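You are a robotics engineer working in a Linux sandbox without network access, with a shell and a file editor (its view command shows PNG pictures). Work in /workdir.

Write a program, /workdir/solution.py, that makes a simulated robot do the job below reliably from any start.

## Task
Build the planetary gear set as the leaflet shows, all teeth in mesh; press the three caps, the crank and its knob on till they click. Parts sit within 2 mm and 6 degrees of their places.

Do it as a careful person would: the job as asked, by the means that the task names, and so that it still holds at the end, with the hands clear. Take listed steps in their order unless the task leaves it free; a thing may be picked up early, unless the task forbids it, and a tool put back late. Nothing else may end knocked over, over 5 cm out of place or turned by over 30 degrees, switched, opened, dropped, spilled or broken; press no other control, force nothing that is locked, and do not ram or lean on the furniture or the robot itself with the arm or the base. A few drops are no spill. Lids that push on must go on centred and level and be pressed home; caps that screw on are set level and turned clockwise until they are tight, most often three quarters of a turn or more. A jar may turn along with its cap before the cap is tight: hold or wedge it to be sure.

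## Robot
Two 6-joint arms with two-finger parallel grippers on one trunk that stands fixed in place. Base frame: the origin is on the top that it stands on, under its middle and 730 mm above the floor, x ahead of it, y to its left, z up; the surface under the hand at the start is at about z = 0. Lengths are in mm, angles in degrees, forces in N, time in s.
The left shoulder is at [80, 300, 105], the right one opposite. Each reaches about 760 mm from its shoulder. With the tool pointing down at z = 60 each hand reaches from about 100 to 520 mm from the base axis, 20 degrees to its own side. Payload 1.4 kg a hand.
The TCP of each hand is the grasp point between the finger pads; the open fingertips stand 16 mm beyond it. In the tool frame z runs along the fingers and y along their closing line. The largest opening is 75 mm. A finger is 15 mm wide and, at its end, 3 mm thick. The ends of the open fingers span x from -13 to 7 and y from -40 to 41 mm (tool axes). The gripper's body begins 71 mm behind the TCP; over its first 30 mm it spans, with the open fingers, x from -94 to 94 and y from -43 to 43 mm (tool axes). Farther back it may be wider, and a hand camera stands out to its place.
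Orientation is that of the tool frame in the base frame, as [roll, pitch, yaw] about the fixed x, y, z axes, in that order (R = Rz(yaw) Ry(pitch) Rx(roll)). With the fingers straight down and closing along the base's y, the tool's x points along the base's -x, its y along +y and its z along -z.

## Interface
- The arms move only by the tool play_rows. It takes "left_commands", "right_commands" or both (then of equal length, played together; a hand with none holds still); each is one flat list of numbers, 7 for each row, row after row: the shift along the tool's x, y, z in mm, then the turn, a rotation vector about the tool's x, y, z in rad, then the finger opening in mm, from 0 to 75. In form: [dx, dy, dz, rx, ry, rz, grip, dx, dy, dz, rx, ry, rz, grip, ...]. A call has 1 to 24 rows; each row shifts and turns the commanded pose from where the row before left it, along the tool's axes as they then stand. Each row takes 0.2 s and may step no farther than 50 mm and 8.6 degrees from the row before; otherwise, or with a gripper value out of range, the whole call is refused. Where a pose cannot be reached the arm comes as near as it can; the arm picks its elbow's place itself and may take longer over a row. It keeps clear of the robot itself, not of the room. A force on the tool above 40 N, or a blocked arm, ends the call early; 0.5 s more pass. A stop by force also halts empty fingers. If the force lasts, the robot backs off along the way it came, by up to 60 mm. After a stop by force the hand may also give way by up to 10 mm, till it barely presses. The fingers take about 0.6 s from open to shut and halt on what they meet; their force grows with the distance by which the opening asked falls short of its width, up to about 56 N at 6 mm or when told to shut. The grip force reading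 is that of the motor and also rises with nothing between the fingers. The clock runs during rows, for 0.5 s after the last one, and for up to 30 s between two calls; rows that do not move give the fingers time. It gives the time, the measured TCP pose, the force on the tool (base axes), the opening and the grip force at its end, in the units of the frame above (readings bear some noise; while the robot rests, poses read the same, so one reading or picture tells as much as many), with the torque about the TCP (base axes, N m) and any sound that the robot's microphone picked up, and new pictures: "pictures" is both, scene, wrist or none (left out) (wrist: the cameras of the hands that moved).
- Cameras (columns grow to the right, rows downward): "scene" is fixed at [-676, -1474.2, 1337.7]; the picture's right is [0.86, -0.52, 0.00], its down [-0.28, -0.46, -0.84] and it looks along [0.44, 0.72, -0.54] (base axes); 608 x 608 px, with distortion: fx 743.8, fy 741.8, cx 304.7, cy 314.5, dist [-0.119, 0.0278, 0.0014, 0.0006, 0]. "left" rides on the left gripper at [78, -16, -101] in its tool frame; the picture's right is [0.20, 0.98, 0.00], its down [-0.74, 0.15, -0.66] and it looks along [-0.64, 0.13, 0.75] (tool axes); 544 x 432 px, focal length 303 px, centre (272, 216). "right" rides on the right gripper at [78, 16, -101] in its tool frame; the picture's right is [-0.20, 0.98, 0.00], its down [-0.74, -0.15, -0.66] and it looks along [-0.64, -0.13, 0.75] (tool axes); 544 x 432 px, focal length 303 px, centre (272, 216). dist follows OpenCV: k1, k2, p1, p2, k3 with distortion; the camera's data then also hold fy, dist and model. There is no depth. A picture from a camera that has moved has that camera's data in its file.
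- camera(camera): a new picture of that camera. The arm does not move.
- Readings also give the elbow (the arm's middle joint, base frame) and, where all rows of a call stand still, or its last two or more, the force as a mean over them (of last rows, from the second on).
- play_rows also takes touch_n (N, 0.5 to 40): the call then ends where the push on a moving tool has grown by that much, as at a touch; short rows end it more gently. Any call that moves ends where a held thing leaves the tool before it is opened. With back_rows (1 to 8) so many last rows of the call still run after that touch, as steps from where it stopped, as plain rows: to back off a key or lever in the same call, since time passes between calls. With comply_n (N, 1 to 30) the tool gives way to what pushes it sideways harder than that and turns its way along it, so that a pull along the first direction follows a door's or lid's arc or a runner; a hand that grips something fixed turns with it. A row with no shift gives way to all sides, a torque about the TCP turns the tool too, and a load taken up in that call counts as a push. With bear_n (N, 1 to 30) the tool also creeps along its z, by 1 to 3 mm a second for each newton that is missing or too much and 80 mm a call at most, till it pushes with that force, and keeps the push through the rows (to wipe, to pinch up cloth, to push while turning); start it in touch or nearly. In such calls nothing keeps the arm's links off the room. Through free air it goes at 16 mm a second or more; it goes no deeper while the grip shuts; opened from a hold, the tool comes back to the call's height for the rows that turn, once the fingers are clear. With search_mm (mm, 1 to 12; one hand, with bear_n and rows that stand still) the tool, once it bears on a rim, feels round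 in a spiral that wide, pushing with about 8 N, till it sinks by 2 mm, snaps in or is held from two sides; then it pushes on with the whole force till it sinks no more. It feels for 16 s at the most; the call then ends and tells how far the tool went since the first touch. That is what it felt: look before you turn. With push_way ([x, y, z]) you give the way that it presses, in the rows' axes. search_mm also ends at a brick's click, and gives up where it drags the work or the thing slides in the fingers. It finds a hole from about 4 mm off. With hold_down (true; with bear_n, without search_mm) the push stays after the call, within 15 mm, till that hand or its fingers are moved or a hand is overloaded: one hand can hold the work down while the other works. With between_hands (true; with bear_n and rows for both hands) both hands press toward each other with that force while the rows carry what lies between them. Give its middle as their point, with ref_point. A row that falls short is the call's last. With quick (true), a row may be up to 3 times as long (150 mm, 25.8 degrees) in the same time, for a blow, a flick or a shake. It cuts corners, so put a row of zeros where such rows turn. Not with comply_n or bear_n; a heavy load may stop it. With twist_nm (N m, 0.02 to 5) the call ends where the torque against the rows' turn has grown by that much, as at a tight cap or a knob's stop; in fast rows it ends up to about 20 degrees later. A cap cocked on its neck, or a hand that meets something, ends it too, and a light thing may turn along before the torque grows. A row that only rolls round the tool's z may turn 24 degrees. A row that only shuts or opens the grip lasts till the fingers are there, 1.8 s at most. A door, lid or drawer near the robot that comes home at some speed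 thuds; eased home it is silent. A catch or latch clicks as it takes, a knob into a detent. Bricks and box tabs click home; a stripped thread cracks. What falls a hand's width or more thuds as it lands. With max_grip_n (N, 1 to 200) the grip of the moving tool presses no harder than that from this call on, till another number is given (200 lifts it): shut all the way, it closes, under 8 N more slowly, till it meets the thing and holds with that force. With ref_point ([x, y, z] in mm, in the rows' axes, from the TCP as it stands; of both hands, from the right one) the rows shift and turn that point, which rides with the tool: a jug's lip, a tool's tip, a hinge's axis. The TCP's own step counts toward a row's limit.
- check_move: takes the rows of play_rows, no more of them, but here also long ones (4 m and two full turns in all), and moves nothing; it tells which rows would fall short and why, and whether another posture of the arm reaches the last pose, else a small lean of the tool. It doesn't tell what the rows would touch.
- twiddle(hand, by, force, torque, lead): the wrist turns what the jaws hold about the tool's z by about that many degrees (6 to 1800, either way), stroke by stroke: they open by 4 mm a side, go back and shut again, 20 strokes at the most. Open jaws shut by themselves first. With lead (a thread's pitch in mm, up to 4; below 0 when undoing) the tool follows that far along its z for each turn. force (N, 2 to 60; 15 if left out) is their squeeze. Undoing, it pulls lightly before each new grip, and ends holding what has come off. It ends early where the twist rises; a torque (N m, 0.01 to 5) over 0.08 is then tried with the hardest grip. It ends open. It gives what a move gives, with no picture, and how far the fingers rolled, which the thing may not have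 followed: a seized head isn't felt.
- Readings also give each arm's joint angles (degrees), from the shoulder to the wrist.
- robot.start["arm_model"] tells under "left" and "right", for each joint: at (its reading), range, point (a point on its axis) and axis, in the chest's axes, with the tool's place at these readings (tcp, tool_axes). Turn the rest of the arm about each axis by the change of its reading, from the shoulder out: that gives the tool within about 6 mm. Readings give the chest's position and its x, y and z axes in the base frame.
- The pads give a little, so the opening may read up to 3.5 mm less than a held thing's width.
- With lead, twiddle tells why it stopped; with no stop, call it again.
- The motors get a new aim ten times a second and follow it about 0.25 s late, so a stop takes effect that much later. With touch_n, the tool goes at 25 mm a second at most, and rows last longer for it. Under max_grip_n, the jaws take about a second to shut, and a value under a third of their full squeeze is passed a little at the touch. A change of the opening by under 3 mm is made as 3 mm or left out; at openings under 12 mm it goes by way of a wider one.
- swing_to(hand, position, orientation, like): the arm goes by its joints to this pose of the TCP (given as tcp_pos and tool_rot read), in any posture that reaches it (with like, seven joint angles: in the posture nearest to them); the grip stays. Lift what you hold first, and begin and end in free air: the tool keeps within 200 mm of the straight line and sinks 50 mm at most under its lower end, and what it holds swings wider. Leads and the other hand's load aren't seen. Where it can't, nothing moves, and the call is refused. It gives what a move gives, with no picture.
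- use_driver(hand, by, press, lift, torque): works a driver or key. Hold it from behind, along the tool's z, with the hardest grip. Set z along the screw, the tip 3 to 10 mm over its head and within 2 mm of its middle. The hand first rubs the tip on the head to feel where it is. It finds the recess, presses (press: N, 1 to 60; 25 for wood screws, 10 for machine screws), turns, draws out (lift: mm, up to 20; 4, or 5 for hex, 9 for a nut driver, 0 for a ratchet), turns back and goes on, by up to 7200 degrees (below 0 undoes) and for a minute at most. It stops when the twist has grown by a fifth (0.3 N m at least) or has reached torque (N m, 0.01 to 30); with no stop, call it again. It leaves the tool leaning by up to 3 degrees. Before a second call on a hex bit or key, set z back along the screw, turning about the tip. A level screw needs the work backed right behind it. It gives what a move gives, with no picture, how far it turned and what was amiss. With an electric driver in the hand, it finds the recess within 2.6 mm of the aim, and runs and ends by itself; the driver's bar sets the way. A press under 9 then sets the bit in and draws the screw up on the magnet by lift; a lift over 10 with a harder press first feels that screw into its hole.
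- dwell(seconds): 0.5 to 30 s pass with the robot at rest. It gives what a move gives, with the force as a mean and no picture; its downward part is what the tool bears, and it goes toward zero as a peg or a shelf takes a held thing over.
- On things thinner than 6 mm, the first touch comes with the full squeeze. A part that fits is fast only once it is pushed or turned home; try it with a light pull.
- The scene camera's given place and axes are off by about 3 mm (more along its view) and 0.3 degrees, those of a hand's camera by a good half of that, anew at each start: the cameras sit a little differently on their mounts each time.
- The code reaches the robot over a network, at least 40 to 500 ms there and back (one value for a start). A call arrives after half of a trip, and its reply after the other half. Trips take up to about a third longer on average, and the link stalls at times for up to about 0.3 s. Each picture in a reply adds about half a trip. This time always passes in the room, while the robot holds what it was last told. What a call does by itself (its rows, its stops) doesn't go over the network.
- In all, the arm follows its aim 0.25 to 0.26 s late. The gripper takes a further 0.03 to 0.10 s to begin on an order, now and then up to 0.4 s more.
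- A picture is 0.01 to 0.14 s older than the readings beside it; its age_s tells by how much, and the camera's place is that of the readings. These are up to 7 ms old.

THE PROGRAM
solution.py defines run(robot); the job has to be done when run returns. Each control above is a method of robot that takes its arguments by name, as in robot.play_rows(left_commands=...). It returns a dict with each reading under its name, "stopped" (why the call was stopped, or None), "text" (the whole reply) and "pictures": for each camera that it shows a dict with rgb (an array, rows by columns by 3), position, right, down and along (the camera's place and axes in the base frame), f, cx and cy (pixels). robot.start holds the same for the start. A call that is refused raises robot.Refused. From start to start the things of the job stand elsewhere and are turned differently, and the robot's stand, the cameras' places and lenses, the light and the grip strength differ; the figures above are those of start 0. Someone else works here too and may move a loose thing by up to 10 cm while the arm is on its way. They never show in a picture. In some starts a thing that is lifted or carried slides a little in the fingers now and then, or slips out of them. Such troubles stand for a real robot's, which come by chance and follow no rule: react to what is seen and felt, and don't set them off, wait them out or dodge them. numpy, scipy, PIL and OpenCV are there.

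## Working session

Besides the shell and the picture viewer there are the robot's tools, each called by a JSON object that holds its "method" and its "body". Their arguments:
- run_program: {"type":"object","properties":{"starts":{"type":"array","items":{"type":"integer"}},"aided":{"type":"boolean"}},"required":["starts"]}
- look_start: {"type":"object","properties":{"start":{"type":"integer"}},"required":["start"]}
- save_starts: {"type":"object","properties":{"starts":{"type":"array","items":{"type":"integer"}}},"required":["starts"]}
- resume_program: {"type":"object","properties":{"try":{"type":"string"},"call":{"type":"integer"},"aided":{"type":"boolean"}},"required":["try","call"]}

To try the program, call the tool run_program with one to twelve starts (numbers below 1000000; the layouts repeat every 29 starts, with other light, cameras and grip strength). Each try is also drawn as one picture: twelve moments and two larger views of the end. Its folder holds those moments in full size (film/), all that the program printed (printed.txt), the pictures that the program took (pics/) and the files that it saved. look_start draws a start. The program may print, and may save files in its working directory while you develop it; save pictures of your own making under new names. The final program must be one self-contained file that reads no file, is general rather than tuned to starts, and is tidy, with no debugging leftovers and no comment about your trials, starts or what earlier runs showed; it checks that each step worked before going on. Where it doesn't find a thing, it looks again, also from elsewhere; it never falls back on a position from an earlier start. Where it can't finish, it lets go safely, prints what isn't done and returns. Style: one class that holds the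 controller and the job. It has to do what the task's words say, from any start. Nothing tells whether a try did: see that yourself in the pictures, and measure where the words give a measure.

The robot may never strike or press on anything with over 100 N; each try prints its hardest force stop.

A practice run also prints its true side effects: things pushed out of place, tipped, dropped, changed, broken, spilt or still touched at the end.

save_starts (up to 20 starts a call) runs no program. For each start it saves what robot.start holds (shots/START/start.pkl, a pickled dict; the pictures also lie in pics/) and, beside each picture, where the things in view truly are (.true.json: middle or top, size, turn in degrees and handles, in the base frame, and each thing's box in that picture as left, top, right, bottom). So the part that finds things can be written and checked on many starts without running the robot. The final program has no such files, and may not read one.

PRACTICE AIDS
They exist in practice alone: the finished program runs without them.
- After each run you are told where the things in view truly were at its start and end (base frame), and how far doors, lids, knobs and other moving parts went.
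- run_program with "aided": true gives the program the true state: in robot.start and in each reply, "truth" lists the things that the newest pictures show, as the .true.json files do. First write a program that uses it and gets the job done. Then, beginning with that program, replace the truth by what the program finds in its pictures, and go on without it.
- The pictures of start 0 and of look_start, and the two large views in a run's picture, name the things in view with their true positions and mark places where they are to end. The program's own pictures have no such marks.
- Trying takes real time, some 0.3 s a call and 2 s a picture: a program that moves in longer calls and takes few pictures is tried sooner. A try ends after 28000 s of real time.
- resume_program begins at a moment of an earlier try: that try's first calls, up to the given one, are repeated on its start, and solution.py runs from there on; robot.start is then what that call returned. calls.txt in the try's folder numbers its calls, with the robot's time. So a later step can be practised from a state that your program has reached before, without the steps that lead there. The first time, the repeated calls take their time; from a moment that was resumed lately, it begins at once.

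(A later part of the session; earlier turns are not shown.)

```bash
cd /workdir && cat src/f_see.py
```

```text
    def sight(self, view, mark, seen, information):
        """Keeps a sighting of a mark, something that lies flat on the table, to calibrate the arms by."""
        lever = np.eye(6)
        lever[:3, 3:] = np.radians(np.cross(np.eye(3), seen[:3, 3] - view.tool[:3, 3] - [0, 0, 150])).T
        noise = lever @ np.diag([0.35, 0.35, 0.25, 0.1, 0.1, 0.12]) ** 2 @ lever.T
        self.sightings.append(Record(
            arm=view.arm, joints=view.joints, bending=bending(view.arm.side, view.joints), mark=mark,
            relative=inverse(view.pose) @ seen, information=blurred(information, noise)))

    def sight_mat(self, view):
        fit = match_grid(view, heading(self.mat.pose))
        if fit:
            self.sight(view, self.mat, fit.pose, fit.information)
        return fit

    def sight_part(self, view, part, fit):
        if tilt(fit.pose) > 30 or self.is_propped(part.kind, fit.pose):
            return
        seen = nudged(fit.pose, np.linalg.solve(fit.information + np.diag(np.repeat([15.0, 8], 3) ** -2), fit.pull))
        part.mark = part.mark or Record(pose=at_rest(part.kind, fit.pose))
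        sight = np.r_[unit(seen[:3, 3] - view.pose[:3, 3]), 0, 0, 0]
        noise = np.diag([0, 0, 0, 0.4, 0.4, 0.2 if part.kind.period > 30 else 100]) ** 2 + 2 * np.outer(sight, sight)
        self.sight(view, part.mark, nearest_copy(part.kind, seen, part.mark.pose, twins=True),
                   blurred(fit.information, noise))

    def calibrate(self, softnesses=(400, 40, 12)):
        """Solves for the arms' errors and the marks' places that explain all sightings best."""
        marks = {id(sighting.mark): sighting.mark for sighting in self.sightings}
        count = len(ERROR_SPREAD)
        columns = {key: 2 * count + 3 * index + np.arange(3) for index, key in enumerate(marks)}
        for softness in softnesses:
            stiffness = np.r_[np.tile(ERROR_SPREAD ** -2.0, 2), np.full(3 * len(marks), 1e-3)]
            normal = np.diag(stiffness)
            right = -stiffness * np.r_[self.arms[0].errors, self.arms[1].errors, np.zeros(3 * len(marks))]
            for sighting in self.sightings:
                arm = sighting.arm
                places, axes, tool = chain(arm.side, sighting.joints + sighting.bending @ arm.errors[:10])
                seen = tool @ arm.mount @ sighting.relative
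                places, axes = np.vstack([places, np.zeros((2, 3))]), np.vstack([axes, np.eye(2, 3)])
                twists = np.c_[np.radians(np.cross(axes, seen[:3, 3] - places)), axes].T
                slopes = np.c_[twists[:, :6] @ sighting.bending, np.eye(6, 3), twists[:, 6:], -np.eye(6)[:, [0, 1, 5]]]
                miss = offset(sighting.mark.pose, arm.stand @ seen)
                weight = sighting.information / (1 + miss @ sighting.information @ miss / softness)
                index = np.r_[count * (arm is self.arms[1]) + np.arange(count), columns[id(sighting.mark)]]
                normal[np.ix_(index, index)] += slopes.T @ weight @ slopes
                right[index] += slopes.T @ weight @ miss
            step = np.linalg.solve(normal, right)
            for arm, change in zip(self.arms, step[:2 * count].reshape(2, -1)):
                arm.errors = arm.errors + change
                arm.stand = nudged(np.eye(4), np.r_[arm.errors[10:], 0])
            for key, mark in marks.items():
                x, y, yaw = step[columns[key]]
                mark.pose = nudged(mark.pose, np.array([x, y, 0, 0, 0, yaw]))

    def likeliest_twin(self, view, part, place, hidden):
        """Adds what this view tells of a part's detail; gives the turn that all views so far ask for.

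        A cap can only be upside down after a mishap; in the shade of the fingers its top looks like its bore.
        """
        settled = CAP.name not in self.upset or self.is_held(part) or among(part, self.fitted)
        if len(part.kind.twins) == 1 or part.kind is CAP and settled:
            return np.eye(4)
        part.evidence = part.evidence + twin_evidence(view, part.kind, place, hidden)
        best = int(np.argmax(part.evidence))
        part.evidence = np.roll(part.evidence, -best)
        return part.kind.twins[best]

    # ------------------------------------------------------------ surveying

    def survey(self):
        """Looks over the table with both hands and lists what lies there; doubtful finds get a closer look."""
        views, earlier = self.look_around(), [part for part in self.loose if not self.is_held(part)]
        self.loose, doubtful = [arm.held for arm in self.arms if arm.held], []
        wanted = [BASE] * (not self.fitted) + STEPS[len(self.fitted):]

        def lacking(kind):
            return sum(other is kind for other in wanted) - sum(part.kind is kind for part in self.loose)

        for kind in (BASE, RING, CARRIER, SUN, CRANK, PLANET, CAP, KNOB):
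            if lacking(kind):
                found = self.gather(views, kind)
                for part in found:
                    if any(math.dist(middle_of(part), middle_of(other)) < 20 for other in self.refuted):
                        part.score = min(part.score, 0.9)
                found.sort(key=lambda part: -part.score)
                sure = [part for part in found if part.score > 1 or kind is BASE][:lacking(kind)]
                doubtful += [part for part in earlier if part.kind is kind] + found[len(sure):len(sure) + 4]
                self.loose += sure
        for view in views:
            self.aim(view)
        for part in self.loose + doubtful:
            if part.mark:
                part.pose = nearest_copy(part.kind, part.mark.pose, part.pose, twins=True)
        if self.fitted:
            for view in sorted(views, key=lambda view: -shows(view, BASE, self.base.pose)):
                if self.follow_set(view, FAIR) or self.search_set(view):
                    break
        else:
            self.base = next((part for part in self.loose if part.kind is BASE), self.base)
            self.drop_record(self.base)
        self.map_room(views)
        for part in doubtful:
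            if self.base and part.kind is not BASE and lacking(part.kind) and self.is_new(part.kind, part.pose):
                self.confirm(part)

    def look_around(self):
        """Views of the whole table, each time from slightly other places."""
        views, aside = [], wrap(-7.0 * self.surveys, 16)
        for arm in self.arms:
            for distance, bearing, yaw, opening in OUTLOOKS:
                arm.grip = arm.grip if arm.held else opening
                self.travel(arm, self.outlook(arm, distance, bearing + aside, yaw - 1.5 * aside))
                views.append(self.look(arm))
            if not self.surveys:
                self.calibrate_mount(arm, views[-len(OUTLOOKS):])
            arm.parked = True
        self.surveys += 1
        for view in sorted(views, key=lambda view: -likeness(view, "mat").mean()):
            self.aim(view)
            if self.sight_mat(view):
                self.calibrate()
        return views

    def is_held(self, part):
        return among(part, [arm.held for arm in self.arms])

    def drop_record(self, part):
        self.loose = [other for other in self.loose if other is not part]

    def is_new(self, kind, place, but=None):
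        """Whether a part found at this pose is not one that is known already."""
        known = [part for part in self.loose if part is not but and not self.is_held(part)]
        known += [part for part in self.fitted if part.kind is kind]
        return all(math.dist(apply(place, kind.middle)[:2], apply(self.place_of(part), part.kind.middle)[:2]) > 13
                   for part in known)

    def is_propped(self, kind, place):
        """Whether a loose part that is seen at this pose has fallen on the base."""
        if not self.base or kind is BASE:
            return False
        seen, flat = (apply(own, kind.shape.points) for own in (place, at_rest(kind, place)))
        return (np.hypot(*(seen - self.base.pose[:3, 3])[:, :2].T).min() < 66
                and seen[:, 2].max() > flat[:, 2].max() + 4)

    def lie(self, kind, place):
        """How a loose part lies that is seen at this pose."""
        return place if self.is_propped(kind, place) else at_rest(kind, place)

    def confirm(self, part):
        """Has a closer look at a doubtful find, and lists it if it is a part."""
        with suppress(Setback):
            kind, view = part.kind, self.inspect(self.oversee(self.arms, part))
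            fits = [fit for fit in detect(view, kind, FAIR, kind.name in self.upset) + [self.follow_part(view, part)]
                    if fit and fit.score > 0.66 and self.is_new(kind, fit.pose)
                    and math.dist(fit.pose[:3, 3], self.lie(kind, fit.pose)[:3, 3]) < 3.5]
            if fits:
                fit = max(fits, key=lambda fit: fit.score)
                part.pose, part.mark, part.evidence = self.lie(kind, fit.pose), None, 0 * part.evidence
                self.fix_part(view, part, fit.pose)
                self.loose.append(part)

    def gather(self, views, kind):
        """The finds of a kind in these views, the likeliest first; each find betters the calibration."""
        parts, gate = [], 70 if kind.period >= 10 and kind is not PLANET else 22
        for view in views:
            self.aim(view)
            known = len(self.sightings)
            for fit in detect(view, kind, ROUGH, kind.name in self.upset):
                found = Record(kind=kind, pose=self.lie(kind, fit.pose), mark=None, score=0.0,
                               evidence=np.zeros(len(kind.twins)))
                if self.fitted and not self.is_new(kind, found.pose):
                    continue
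                alike = [part for part in parts if abs(part.pose[2, 2] ** 2 - found.pose[2, 2] ** 2) < 0.5]
                part = min(alike, key=lambda part: math.dist(middle_of(part), middle_of(found)), default=None)
                if part is None or math.dist(middle_of(part), middle_of(found)) > gate:
                    part = found
                    parts.append(part)
                grounded = on_table(view, kind, fit.pose)
                part.score += fit.score ** 2 * (0.15 + grounded)
                seen = nearest_copy(kind, fit.pose, part.pose, twins=True)
                part.pose = part.pose @ self.likeliest_twin(view, part, seen, view.hidden)
                if grounded > 0.6 and fit.score > 0.55:
                    self.sight_part(view, part, fit)
            view.maps = {name: view.maps[name] for name in ("backdrop", "mat", "wood") if name in view.maps}
            if len(self.sightings) > known:
                self.calibrate()
                for part in parts:
                    if part.mark:
                        part.pose = nearest_copy(kind, part.mark.pose, part.pose, twins=True)
        parts.sort(key=lambda part: -part.score)
        return [part for rank, part in enumerate(parts)
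                if all(math.dist(middle_of(part), middle_of(better)) > 13 for better in parts[:rank])]

    def map_room(self, views):
        """Maps how far each point is from what is not the job's: the leaflets behind the mat, and all else.

        Wherever no view shows mat or wood, something may stand that rises as steeply as a leaflet.
        """
        cells = np.moveaxis(np.indices(GRID_SIZE[:2] + (1,)), 0, -1)[:, :, 0] * CELL + GRID_START
        mat, wood = np.zeros((2,) + GRID_SIZE[:2])
        for view in views:
            spots = project(view, cells)
            shown = (sample(view.hidden, spots, 1.0) < 0.1) & (apply(inverse(view.pose), cells)[..., 2] > 50)
            for seen, colour in ((mat, "mat"), (wood, "wood")):
                np.maximum(seen, shown * sample(cv2.blur(likeness(view, colour), (5, 5)), spots), out=seen)
        labels = ndimage.label(ndimage.binary_opening(mat > 0.6, iterations=2))[0]
        green = labels == np.argmax(np.bincount(labels.ravel())[1:], axis=0) + 1 if labels.any() else labels == 0
        x = cells[..., 0]
        far = np.percentile((x * green).max(axis=0)[green.any(axis=0)], 60)
        own = distances(cells, self.posts() * [1, 1, 1, 1, 0] + [0, 0, 0, 0, 100]) < 16
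        free = ndimage.binary_opening((mat + wood > 0.6) | own | (x < 170), iterations=2, border_value=1)
        heights = np.maximum(np.minimum(2.1 * CELL * ndimage.distance_transform_edt(~free), 135),
                             np.minimum(2.1 * (x - far), 280) * ~free)
        self.room = CELL * ndimage.distance_transform_edt(np.arange(1, GRID_SIZE[2] + 1) * CELL > heights[..., None])

    # ------------------------------------------------------------ close looks

    def inspect(self, arm):
        """Takes a picture and brings up to date the load, the calibration, the set and the loose parts in it."""
        view = self.look(arm)
        if arm.held:
            x, y, z = (inverse(self.base.pose) @ view.tool @ arm.in_hand)[:3, 3]
            if z > self.top() + 9 or math.hypot(x, y) > 70:
                self.follow_load(view)
        self.sight_mat(view)
        parts = [part for part in self.loose if part is not arm.held and shows(view, part.kind, part.pose) > 0.3
                 and math.dist(middle_of(part), view.pose[:3, 3]) < 330]
        fits = [(part, self.follow_part(view, part)) for part in parts]
        if shows(view, BASE, self.base.pose) > 0.2:
            fits.append((self.base, self.follow_set(view, FAIR)))
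        fits = [(part, fit) for part, fit in fits if fit]
        for part, fit in fits:
            if part.mark and math.dist(part.mark.pose[:2, 3], fit.pose[:2, 3]) > 12:
                part.mark = None
            self.sight_part(view, part, fit)
        before = view.pose
        self.calibrate((40, 12))
        self.aim(view)
        view.seen = []
        for part, fit in fits:
            place = view.pose @ inverse(before) @ fit.pose
            part.pose = self.lie(part.kind, place)
            if self.follow_set(view, FINE) if part is self.base else self.fix_part(view, part, place):
                view.seen.append(part)
        return view

    def follow_part(self, view, part):
        """The fit of a loose part near where it was last seen."""
        turns = (0, 1 / 3, -1 / 3) if 0 < part.kind.period <= 30 else (0,)
        return best_match(view, part.kind, [part.pose @ spin(2, part.kind.period * share) for share in turns], FAIR)

    def fix_part(self, view, part, place):
        """Takes a loose part's pose from a close fit that starts at this place."""
        fit = match(view, [member(part.kind, view.hidden)], place, FINE, (2.5, 2, 2), expected=part.pose)
        if fit:
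            part.pose = self.lie(part.kind, fit.pose @ self.likeliest_twin(view, part, fit.pose, view.hidden))
        return fit

    def members(self, view, place):
        """The base and the parts on it, each with the mask of what may hide it."""
        group, hidden = [], view.hidden
        for part in self.fitted[::-1]:
            play = (0.8 if part.kind is KNOB else 0.4 if part.kind is RING else 0.2, 3.0 if part.kind.period else 0.01)
            group.insert(0, member(part.kind, hidden, part.seat, play, part.home[:2, 3]))
            hidden = np.maximum(hidden, grown(cover(view, part.kind.shape, place @ part.seat), 3))
        return [member(BASE, hidden)] + group

    def match_set(self, view, start, slack):
        """The fit of the base with all that is on it, if it convinces."""
        group = self.members(view, start)
        fit = match(view, group, start, slack, (2.5, 2, 2) if slack is FINE else (12, 8, 5, 3, 2, 2))
        home = group[:1 + self.done()]
        agreeing, total = sum(one.count for one in home), sum(one.total for one in home)
        if fit and fit.count > 60 and agreeing > total / 2 and group[0].share > 0.45:
            fit.group = group
            return fit
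        return None

    def follow_set(self, view, slack):
        """Takes the pose of the base, and how its parts are turned, from this view."""
        if slack is FAIR and self.on_base(CRANK):
            self.follow_crank(view)
        fit = self.match_set(view, self.base.pose, slack)
        if not fit:
            return None
        for part, one in zip(self.fitted, fit.group[1:]):
            if part.kind is KNOB:
                part.seat = part.home = self.seats(KNOB)[0]
            elif one.count > 20 and one.share > 0.55 and (slack is FINE or part.kind is CRANK):
                part.seat = one.seat @ self.likeliest_twin(view, part, fit.pose @ one.seat, one.hidden)
        self.base.pose = fit.pose if slack is FINE else at_rest(BASE, fit.pose)
        if slack is FINE and len(self.fitted) < 2:
            self.base.pose = fit.pose @ self.likeliest_twin(view, self.base, fit.pose, view.hidden)
        return fit

    def follow_crank(self, view):
        """Notices if the crank has swung far round."""
        place, angles = self.base.pose @ self.on_base(CRANK)[0], wrap(np.arange(0, 360, 4))
        colour = likeness(view, CRANK.colour) * (view.hidden < 0.5)
        amounts = [np.sum(colour * cover(view, CRANK.shape, place @ spin(2, angle))) for angle in angles]
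        best = int(np.argmax(amounts))
        if amounts[best] > 1.2 * amounts[0] and filled(view, CRANK, place @ spin(2, angles[best])) > 0.6:
            self.turn_train(angles[best])

    def turn_train(self, angle):
        """Notes that the crank has turned by this angle, and the gears with it."""
        for part in self.fitted:
            part.seat = part.seat @ spin(2, angle * GEARING.get(part.kind.name, 0))
            if part.kind is KNOB:
                part.seat = part.home = self.seats(KNOB)[0]

    def search_set(self, view):
        """Looks for the set all over this view, in case it has been moved."""
        starts = [pose(found.pose[:3, 3] * [1, 1, 0]) @ spin(2, heading(self.base.pose) + angle)
                  for found in detect(view, RING if self.fitted else BASE, ROUGH) for angle in range(-50, 61, 10)]
        starts += [shift(*aside) @ self.base.pose for aside in circle(9, 6)]
        fits = [fit for fit in (self.match_set(view, start, FAIR) for start in starts) if fit]
        if fits:
            best = max(fits, key=lambda fit: fit.count - abs(wrap(heading(fit.pose) - heading(self.base.pose))) / 3)
            self.base.pose, self.base.mark = at_rest(BASE, best.pose), None
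            self.base.evidence = 0 * self.base.evidence
        return bool(fits)

    def follow_load(self, view):
        """Measures how the held part sits in the fingers; it may have slid down or up, or swung, in them."""
        arm, kind = view.arm, view.arm.held.kind
        pads, seat = view.tool @ shift(z=10), shift(z=-10) @ arm.gripped
        last = view.tool @ arm.in_hand @ inverse(seat)
        level = unit(np.cross(pads[:3, 1], [0, 0, 1]))

        def attempt(start, slack, axes):
            return match(view, [member(kind, view.hand, seat)], start, slack, axes=axes, expected=pads)

        fit = attempt(last, (1.0, 0.4, 0.4, 0.7, 1.5, 2.5), pads[:3, :3])
        if not fit or fit.share < 0.55 or math.dist(fit.pose[:3, 3], pads[:3, 3]) > 1.8:
            upright = np.c_[level, pads[:3, 1], np.cross(level, pads[:3, 1])]
            fits = [attempt(shift(z=drop) @ last @ spin(1, swing), (0.6, 0.4, 3, 1, 6, 4), upright)
                    for drop in (0, -3, -6, 3) for swing in (0, 12, -12)]
            slid = max((other for other in fits if other), key=lambda other: other.count, default=None)
            better = slid and slid.share > 0.55 and (not fit or slid.count > 1.25 * fit.count + 2 or fit.share > 0.55)
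            if better and spills(view, kind, slid.pose @ seat, pads @ seat) > 0.04:
                fit, arm.gripped = slid, inverse(view.tool) @ slid.pose @ seat
        arm.hold.seen = fit and fit.count >= 6 and fit.share > 0.4
        if arm.hold.seen:
            twin = self.likeliest_twin(view, arm.held, fit.pose @ seat, view.hand)
            arm.in_hand, arm.gripped = inverse(view.tool) @ fit.pose @ seat @ twin, arm.gripped @ twin
            arm.held.pose = arm.held.pose @ twin
            self.aim(view)
        return fit
```

```bash
cd /workdir && head -c 29000 src/g_do.py
```

```text
    # ------------------------------------------------------------ planning

    def on_base(self, kind):
        return [part.seat for part in self.fitted if part.kind is kind]

    def seats(self, kind):
        """Where the next part of this kind may sit, in the base's axes.

        The crank goes on so that it stands over a cap, which backs it while the knob is pressed on.
        """
        pins = [pin for pin in PINS if all(math.dist(pin, seat[:2, 3]) > 10 for seat in self.on_base(kind))]
        if kind is PLANET:
            return [shift(*pin, PLATE) @ spin(2, 15 + 3 * wrap(heading(self.on_base(RING)[0]), 10)) for pin in pins]
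        if kind is SUN:
            phases = [np.exp(12j * math.radians(15 - heading(seat))) for seat in self.on_base(PLANET)]
            return [shift(z=PLATE) @ spin(2, np.angle(sum(phases), deg=True) / 12)]
        if kind is CAP:
            return [shift(*pin, 29.7) for pin in pins]
        if kind is CRANK:
            ways = heading(self.on_base(SUN)[0]) + np.arange(0, 360, 90)
            return [shift(z=42) @ spin(2, min(ways, key=lambda way: abs(wrap(way, 120))))]
        if kind is KNOB:
            return [self.on_base(CRANK)[0] @ shift(CRANK_REACH, 0, 9)]
        return [shift(z=PLATE if kind is RING else 20.5)]

    def top(self):
        """The height of all that stands on the base."""
        return max([36.0] + [apply(part.seat, part.kind.shape.points)[:, 2].max() for part in self.fitted])

    def hover(self, seat):
        """How high over its seat a part is clear of the set."""
        return self.top() + 15 - seat[2, 3]

    def table_effort(self, arm, part, tools):
        width = part.kind.width
        return self.effort(arm, tools, (width, width + GAPE), LIFT, self.posts(part))

    def seat_effort(self, arm, part, seat, tools):
        """The cost of fitting a part with these tool poses; a flat line of sight tells little of its place."""
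        kind, tools = part.kind, shift(z=part.kind.release) @ tools
        flatness = -tools[..., 2, :3] @ unit(arm.mount[:3, 3])
        return (self.effort(arm, tools, (kind.width, kind.width + SLACKEN), self.hover(seat) - kind.release,
                            self.posts(part)) + (np.maximum(flatness + 0.7, 0) / 0.17) ** 2)

    def free_rests(self, part):
        """Poses on free spots of the table where a part could be put down, as an array of spots by turns.

        A part that has toppled over may also be let go nearer to upright, so that it tips the rest of the way.
        """
        kind = part.kind
        spots = np.array([(x, y, 40) for x in range(200, 441, 40) for y in range(-240, 361, 60)], float)
        radius = np.linalg.norm((kind.shape.points - kind.middle)[:, :2], axis=1).max()
        room = np.minimum(distances(spots * [1, 1, 0], self.posts(part)),
                          self.room[tuple(((spots - GRID_START) / CELL).astype(int).T)]) - radius
        spots = spots[np.argsort(-np.minimum(room, 60) + np.hypot(*(spots[:, :2] - [300, 0]).T) / 20)[:14]]
        now = round(tilt(at_rest(kind, part.pose)))
        turned = [spin(2, yaw) @ leaning(kind, lean) for lean in ([now] if now in kind.rests else range(now, 0, -75))
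                  for yaw in range(0, 360 if lean % 180 else max(kind.period, 1), 30)]
        return np.array([shift(x, y) @ np.array(turned) for x, y, _ in spots])

    def plan(self, kind):
        """Chooses the part, the arm and the grip; and a place to put it down, if no one grip will do."""
        parts = [part for part in self.loose if part.kind is kind]
        if not parts or not self.base:
            raise Lost(f"the {kind.name if self.base else 'base'} is not to be seen")
        takes = np.array([[self.table_effort(arm, part, part.pose @ kind.grips) for arm in self.arms]
                          for part in parts])
        gives = np.array([np.min([self.seat_effort(arm, parts[0], seat, self.base.pose @ seat @ kind.grips)
                                  for seat in self.seats(kind)], axis=(0, 1)) for arm in self.arms])
        gives[:, ~kind.fitting] = np.inf
        onward, rests = gives, None
        if (takes + gives[:, None]).min() > takes.min() + gives.min() + RELAY_COST or takes.min() == np.inf:
            part = parts[np.argmin(takes.min(axis=(1, 2, 3)))]
            rests = self.free_rests(part)
            stops = np.array([np.concatenate([self.table_effort(arm, part, spot[:, None, None] @ kind.grips)
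                                              for spot in rests]).min(axis=1) for arm in self.arms])
            for _ in range(2):
                relays = stops + RELAY_COST + (stops + onward[:, None]).min(axis=(0, 2))[:, None]
                onward = np.minimum(gives, relays.min(axis=1))
        total = takes + onward[:, None]
        which, hand, copy, variant = np.unravel_index(np.argmin(total), total.shape)
        if total.min() == np.inf:
            self.refuted += parts
            raise Lost(f"no hand can take the {kind.name} to its place")
        direct = gives[hand, variant] <= onward[hand, variant]
        rest = None if direct else rests.reshape(-1, 4, 4)[np.argmin(relays[hand, :, variant])]
        hold = Record(grip=kind.grips[copy, variant], width=kind.widths[variant], fitting=kind.fitting[variant],
                      seen=False, misses=0)
        return parts[which], self.arms[hand], hold, rest

    # ------------------------------------------------------------ picking and putting down

    def find(self, arm, part):
        """Looks for a loose part under the hand; tells how far it lies from where it was expected."""
        kind, expected = part.kind, part.pose
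        view = self.inspect(arm)
        seen = among(part, view.seen)
        there = seen or filled(view, kind, part.pose) > 0.5
        upset = kind.name in self.upset
        fits = detect(view, kind, FAIR, upset) if not there or upset and kind.falls or len(kind.rests) > 1 else []
        places = [self.lie(kind, fit.pose) for fit in fits if fit.score > 0.6 and self.is_new(kind, fit.pose, part)]
        place = min(places, key=lambda place: math.dist(place[:3, 3], expected[:3, 3]), default=None)
        if place is not None and (not seen or abs(place[2, 2] ** 2 - expected[2, 2] ** 2) > 0.5):
            part.pose, part.mark, seen = nearest_copy(kind, place, expected, twins=True), None, False
            part.evidence = 0 * part.evidence
        elif not there:
            self.drop_record(part)
            self.refuted.append(part)
            raise Lost(f"the {kind.name} is no longer there")
        if not seen:
            self.fix_part(view, part, part.pose)
        if not kind.period:
            part.pose = nearest_copy(kind, part.pose, expected)
        return np.linalg.norm(offset(part.pose, expected) * [1, 1, 1, 0.6, 0.6, 0.6])

    def pick(self, arm, part, hold):
        """Takes a loose part; tells False if it lies otherwise than planned, so that a new plan is due."""
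        kind, grip, opening = part.kind, hold.grip, max(part.kind.width, hold.width) + GAPE
        arm.grip = opening
        self.travel(arm, self.joints_to_read(arm, shift(z=LIFT) @ part.pose @ grip))
        for height in (LIFT, 14, 0):
            if height < LIFT:
                self.descend(arm, shift(z=height) @ part.pose @ grip)
            try:
                moved = self.find(arm, part)
            except Lost:
                self.rise(arm, LIFT - height)
                raise
            if moved > (20, 8, 4)[(LIFT, 14, 0).index(height)]:
                self.rise(arm, LIFT - height)
                return False
        self.settle(arm, part.pose @ grip, 0.7)
        self.set_grip(arm, 0)
        if not -4.5 < arm.opening - hold.width < 2:
            self.set_grip(arm, opening)
            self.rise(arm, LIFT)
            raise Setback(f"the fingers did not close on the {kind.name}")
        step = offset(inverse(self.tool(arm)) @ part.pose @ grip, np.eye(4)) * [1, 0, 1, 0, 1, 0]
        arm.held, arm.in_hand, part.mark = part, nudged(np.eye(4), step) @ inverse(grip), None
        arm.gripped, arm.hold = arm.in_hand, hold
        self.rise(arm, LIFT)
        self.check_hold(arm)
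        self.inspect(arm)
        return True

    def descend(self, arm, tool):
        """Goes down to a true pose, with a care for anything in the way."""
        self.settle(arm, shift(z=self.tool(arm)[2, 3] - tool[2, 3]) @ tool, 1.2)
        while self.tool(arm)[2, 3] - tool[2, 3] > 18:
            self.settle(arm, shift(z=self.tool(arm)[2, 3] - tool[2, 3] - 14) @ tool, 2)
        self.settle(arm, tool, 0.8)

    def check_hold(self, arm):
        part = arm.held
        if part and arm.opening < arm.hold.width - 4.6:
            arm.held = None
            self.drop_record(part)
            raise Lost(f"the {part.kind.name} slipped out of the fingers")

    def let_go(self, arm):
        part, arm.held = arm.held, None
        part.pose = self.tool(arm) @ arm.in_hand
        self.set_grip(arm, max(part.kind.width, arm.hold.width) + SLACKEN)

    def withdraw(self, arm):
        """Lifts the fingers clear of the set."""
        lowest = apply(self.tool(arm), finger_balls(0, arm.opening)[:, :3])[:, 2].min()
        self.rise(arm, max(self.top() + 10 - lowest, 5))

    def put_down(self, arm, rests):
        """Puts the held part on the table, in the easiest of these poses."""
        part = arm.held
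        tools = np.concatenate([copies(part.kind, rest) for rest in rests]) @ inverse(arm.in_hand)
        tools = np.array([shift(z=drop) @ tools for drop in (0, 3, 7, 12)])
        costs = self.table_effort(arm, part, tools) + [[0], [15], [30], [45]]
        if costs.min() == np.inf:
            raise Setback(f"the {part.kind.name} cannot be put down there")
        tool = tools[np.unravel_index(np.argmin(costs), costs.shape)]
        self.travel(arm, self.joints_to_read(arm, shift(z=LIFT) @ tool))
        self.inspect(arm)
        self.descend(arm, shift(z=3) @ tool)
        self.glide(arm, shift(z=-0.5) @ tool)
        self.let_go(arm)
        self.rise(arm, LIFT)
        part.pose, part.evidence = at_rest(part.kind, part.pose), part.evidence * (not part.kind.period)

    # ------------------------------------------------------------ fitting

    def choose_seat(self, arm, former=None):
        """The seat, in the base's axes, that the held part gets to most easily; the former one is favoured."""
        kind = arm.held.kind
        seats = np.concatenate([copies(kind, seat) for seat in self.seats(kind)])
        costs = self.seat_effort(arm, arm.held, seats[0], self.base.pose @ seats @ inverse(arm.in_hand))
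        if costs.min() == np.inf or not arm.hold.fitting or kind.period and not arm.hold.seen:
            raise Awkward(f"the {kind.name} cannot be fitted as it is held")
        if former is not None:
            costs[np.argmin([np.linalg.norm(offset(seat, former)) for seat in seats])] -= 5
        return seats[np.argmin(costs)]

    def over(self, arm, seat, height):
        """The tool pose that holds the load so high over its seat."""
        return shift(z=height) @ self.base.pose @ seat @ inverse(arm.in_hand)

    def view_set(self, arm):
        """A view of the set from where the hand is; if it doesn't show there, looks for it from above."""
        view = self.inspect(arm)
        if among(self.base, view.seen):
            return view
        if not self.search_set(view):
            blind = (arm, self.tool(arm))
            view = self.inspect(self.oversee([arm], self.base))
            if among(self.base, view.seen):
                self.shunned.append(blind)
                raise Setback("the set was out of view")
            if not self.search_set(view):
                self.shunned.append((arm, self.tool(arm)))
                raise Lost("the set is not to be seen")
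        raise Setback("the set has been moved")

    def line_up(self, arm):
        """Brings the held part just over the place where it starts to fit; gives its seat."""
        kind, seat = arm.held.kind, self.choose_seat(arm)
        for _ in range(4):
            self.travel(arm, self.joints_to_read(arm, self.over(arm, seat, self.hover(seat))))
            self.view_set(arm)
            seat = self.choose_seat(arm, seat)
            if self.astray(arm, seat) < 15:
                break
        else:
            raise Setback(f"the {kind.name} does not come over its place")
        self.descend(arm, self.over(arm, seat, kind.entry + 3.5))
        for tolerance in (1.2, 1.6, 2.5, 4):
            self.view_set(arm)
            seat = self.nearest_seat(kind, seat)
            astray = self.astray(arm, seat)
            self.settle(arm, self.over(arm, seat, kind.entry + 2.5), 0.35)
            if astray < tolerance:
                self.check_hold(arm)
                return seat
        raise Setback(f"the {kind.name} does not line up")

    def nearest_seat(self, kind, seat):
        options = np.concatenate([copies(kind, other) for other in self.seats(kind)])
        return min(options, key=lambda option: np.linalg.norm(offset(option, seat)))

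    def astray(self, arm, seat):
        step = offset(self.tool(arm) @ arm.in_hand, self.base.pose @ seat)
        return np.linalg.norm(step * [1, 1, 0, 0.4, 0.4, 0.4])

    def height_over(self, arm, seat):
        return (self.tool(arm) @ arm.in_hand - self.base.pose @ seat)[2, 3]

    def sink(self, arm, seat):
        """Lowers the held part toward its seat till it is down or stops; tells how high it still is.

        The aim runs 6 mm ahead of the soft arm at most, which pushes with some 4 N.
        """
        end, height = arm.held.kind.release, np.inf
        while end + 1 < self.height_over(arm, seat) < height - 1.2:
            height = self.height_over(arm, seat)
            self.glide(arm, self.over(arm, seat, max(end - 2, height - 6)), 2.5, SIDEWAYS)
        return self.height_over(arm, seat)

    def lower(self, arm, seat):
        """Works the held part onto its seat; tells if it went on.

        Where it lands beside its pin, it is lifted and set down a little aside; where teeth meet, it is turned.
        """
        kind = arm.held.kind
        sight = spin(2, heading(inverse(self.base.pose) @ self.tool(arm)))[:2, :2]
        for count, aside in enumerate(PECKS @ sight.T):
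            spot = shift(*aside) @ seat
            if count:
                self.glide(arm, self.over(arm, spot, kind.entry + 2.5), 2.5)
                self.settle(arm, self.over(arm, spot, kind.entry + 2.5))
            height = self.sink(arm, spot)
            for angle in () if kind.clicks else (4, 8, 12, 15):
                if kind.release + 1.5 < height < kind.entry - 3 or kind is RING and height > 1.8 and not count:
                    self.wiggle(arm, self.base.pose @ spot @ shift(z=height), angle / 3 if kind is RING else angle)
                    height = self.sink(arm, spot)
            if height < (3.8 if kind.clicks else kind.entry - 2.5):
                break
        self.play(arm, [nudged(arm.read, offset(arm.aim, arm.read) / 4)])
        return height < (3.8 if kind.clicks else min(kind.release + 3, kind.entry - 2.5))

    def wiggle(self, arm, axis, angle):
        """Turns the tool to and fro about a part's axis, and stirs it a little."""
        centre = pose((arm.read @ inverse(self.tool(arm)) @ axis)[:3, 3])
        self.play(arm, [centre @ shift(*circle(1.5 * math.sin(math.pi * k / 18) ** 0.5, 1, start=40 * k)[0])
                        @ spin(2, angle * math.sin(math.pi * k / 9)) @ inverse(centre) @ arm.aim
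                        for k in range(1, 18)] + [arm.aim])

    def fit_in(self, arm):
        """Puts the held part on its seat, presses it home if it clicks, and lets go."""
        part, kind = arm.held, arm.held.kind
        seat, clicks = self.line_up(arm), self.clicks
        self.base.mark = None
        if not self.lower(arm, seat):
            self.shunned.append((arm, self.tool(arm)))
            self.rise(arm, self.hover(seat) - self.height_over(arm, seat))
            arm.hold.misses += 1
            raise (Setback if arm.hold.misses < 2 else Awkward)(f"the {kind.name} did not go on")
        for force in (20, 28):
            if kind.clicks and self.clicks == clicks:
                self.press(arm, force)
        for _ in range(3):
            if kind is PLANET and self.height_over(arm, seat) < kind.release - 0.7:  # or the fingers jam in the ring
                self.glide(arm, shift(z=kind.release + 0.5 - self.height_over(arm, seat)) @ self.tool(arm), 2.5)
        self.let_go(arm)
        self.drop_record(part)
        part.seat = part.home = seat
        part.clicked, part.sure, part.presses = self.clicks > clicks, False, 0
        self.fitted.append(part)
        self.withdraw(arm)

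    # ------------------------------------------------------------ checking and mending

    def watch_set(self):
        """A close view of the set from above, by the hand that is there or can get there."""
        for arm in self.arms:
            tool = self.tool(arm)
            if math.dist(tool[:2, 3], self.base.pose[:2, 3]) < 75 and tool[2, 2] < -0.75:
                return self.view_set(arm)
        return self.view_set(self.oversee(self.arms, self.base))

    def rise_over_seat(self, view, part):
        """How far the highest side of a part's foot stands over its seat; None if it is not there at all."""
        seat = self.base.pose @ part.seat
        fits = [match(view, [member(part.kind, view.hidden)], shift(z=height) @ seat, (0.3, 0.3, 6, 1.5, 1.5, 8),
                      expected=seat) for height in np.arange(0, part.kind.entry + 3, 4)]
        fit = max((fit for fit in fits if fit), key=lambda fit: fit.count, default=None)
        if not fit or fit.share < 0.45:
            return None
        radius = np.abs(part.kind.shape.points[:, 1]).max()
        return (fit.pose - seat)[2, 3] + radius * math.sin(math.radians(tilt(inverse(seat) @ fit.pose)))

    def check_seat(self, part):
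        """Looks how the newest part sits, and presses on it if it is not home."""
        kind, view = part.kind, self.watch_set()
        height = self.rise_over_seat(view, part)
        if height is None:
            view = self.view_set(self.oversee(self.arms, self.base))
            height = self.rise_over_seat(view, part)
        absent = height is None and filled(view, kind, self.base.pose @ part.seat) < (0.15 if part.clicked else 0.4)
        if absent or (kind is RING or kind is CARRIER) and (height is None or height > 1.6 and part.presses >= 3):
            self.fitted.pop()
            raise Lost(f"the {kind.name} is not in its place")
        height = np.clip(0 if height is None else height, 0, kind.entry + 3)
        if part.clicked or height < 1.6 and (not kind.clicks or part.presses >= 3):
            part.sure = True
        else:
            self.press_on(part, height)

    def reach_for(self, part, opening, tools, height, angle=0.0):
        """Brings a hand to a height over the easiest of these poses on a fitted part; gives the arm and that pose.

        The pose must still be within reach when the part has gone round the set's axis by the angle.
        """
        posts, lift = self.posts(part), self.hover(part.seat) - 5
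        costs = np.array([sum(self.effort(arm, self.base.pose @ spin(2, way) @ part.seat @ tools, (opening, opening),
                                          lift, posts) for way in (0, angle)) + 6 * arm.parked for arm in self.arms])
        if costs.min() == np.inf:
            raise Setback(f"no hand can get at the {part.kind.name}")
        hand, *index = np.unravel_index(np.argmin(costs), costs.shape)
        arm, tool = self.arms[hand], tools[tuple(index)]
        arm.grip = opening
        self.travel(arm, self.joints_to_read(arm, self.on_part(part, tool, lift)))
        self.view_set(arm)
        self.descend(arm, self.on_part(part, tool, height + 2))
        self.view_set(arm)
        self.settle(arm, self.on_part(part, tool, height))
        self.base.mark = None
        return arm, tool

    def on_part(self, part, tool, lift=0.0):
        return shift(z=lift) @ self.base.pose @ part.seat @ tool

    def press_on(self, part, height):
        """Presses on top of a part with the empty fingers."""
        part.presses += 1
        arm, tool = self.reach_for(part, *part.kind.thumbs, height + 3)
        clicks = self.clicks
        self.glide(arm, self.on_part(part, tool, height - 4), 2.5)
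        if part.kind.clicks:
            self.press(arm, 28 if part.presses == 1 else 35)
        else:
            self.glide(arm, self.on_part(part, tool, -3), 2.5)
            self.wiggle(arm, self.base.pose @ part.seat, 8)
        part.clicked |= self.clicks > clicks
        self.withdraw(arm)

    def crank_error(self):
        """The turn that takes the crank to where the leaflet has it: a quarter turn before a pin."""
        return -wrap(heading(self.on_base(CRANK)[0]) + 90, 120)

    def turn_crank(self):
        """Turns the crank by its knob to where the leaflet has it; that also proves the mesh."""
        knob = self.fitted[-1]
        arm, _ = self.reach_for(knob, KNOB.width + 10, grips(24, [(0, 0, 14)], (0,), range(-20, 41, 10), 11), 0,
                                self.crank_error())
        self.set_grip(arm, 0)
        try:
            for _ in range(3):
                angle, start = self.crank_error(), inverse(self.base.pose) @ self.tool(arm)
                if abs(angle) < 1.5:
                    break
                for share in np.linspace(0, 1, math.ceil(abs(angle) / 10) + 1)[1:]:
                    self.glide(arm, self.base.pose @ spin(2, share * angle) @ start, 2, SIDEWAYS)
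                x, y, _ = apply(inverse(self.base.pose) @ self.tool(arm) @ inverse(start), knob.seat[:3, 3])
                self.turn_train(wrap(math.degrees(math.atan2(y, x)) - heading(knob.seat)))
                self.inspect(arm)
        finally:
            self.set_grip(arm, KNOB.width + 10)
            self.withdraw(arm)

    # ------------------------------------------------------------ the whole job

    def next_step(self):
        """Does what comes next for the part whose turn it is."""
        if self.fitted and not self.fitted[-1].sure:
            self.check_seat(self.fitted[-1])
        elif len(self.fitted) == len(STEPS):
            self.watch_set()
            self.trued = abs(self.crank_error()) < 3
            if not self.trued:
                self.turn_crank()
        elif not any(arm.held for arm in self.arms):
            part, arm, hold, rest = self.plan(STEPS[len(self.fitted)])
            if self.pick(arm, part, hold) and rest is not None:
                self.put_down(arm, [rest])
        else:
            arm = next(arm for arm in self.arms if arm.held)
            try:
                self.fit_in(arm)
            except Awkward:
                self.put_down(arm, self.free_rests(arm.held).reshape(-1, 4, 4))
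                raise

    def done(self):
        return sum(part.sure for part in self.fitted)

    def build(self):
        """Works through the steps; gives up after many tries in a row that bring no part home."""
        tries, lost = 0, not self.surveys
        while not self.trued and tries < PATIENCE:
            done = self.done()
            try:
                if lost:
                    self.survey()
                lost = False
                self.next_step()
            except Setback as setback:
                print(f"Setback: {setback}.")
                lost = lost or isinstance(setback, Lost)
                self.upset.update(kind.name for kind in STEPS[len(self.fitted):][:1])
            tries = 0 if self.done() > done else tries + 1

    def finish(self):
        """Puts down what is still held, takes the hands away and tells how far the job got."""
        for arm in self.arms:
            with suppress(Setback):
                if arm.held:
                    self.put_down(arm, self.free_rests(arm.held).reshape(-1, 4, 4))
            if arm.held:
                self.let_go(arm)
            with suppress(Setback):
                self.park(arm)
        missing = [part.kind.name for part in self.fitted if not part.sure or part.kind.clicks and not part.clicked]
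        missing += [kind.name for kind in STEPS[len(self.fitted):]]
        missing += [] if missing or self.trued else ["turning the crank to its place"]
        print(f"Not done: {', '.join(missing)}." if missing else "The gear set is built.")


def run(robot):
    builder = GearBuilder(robot)
    try:
        builder.build()
    finally:
        builder.finish()
```

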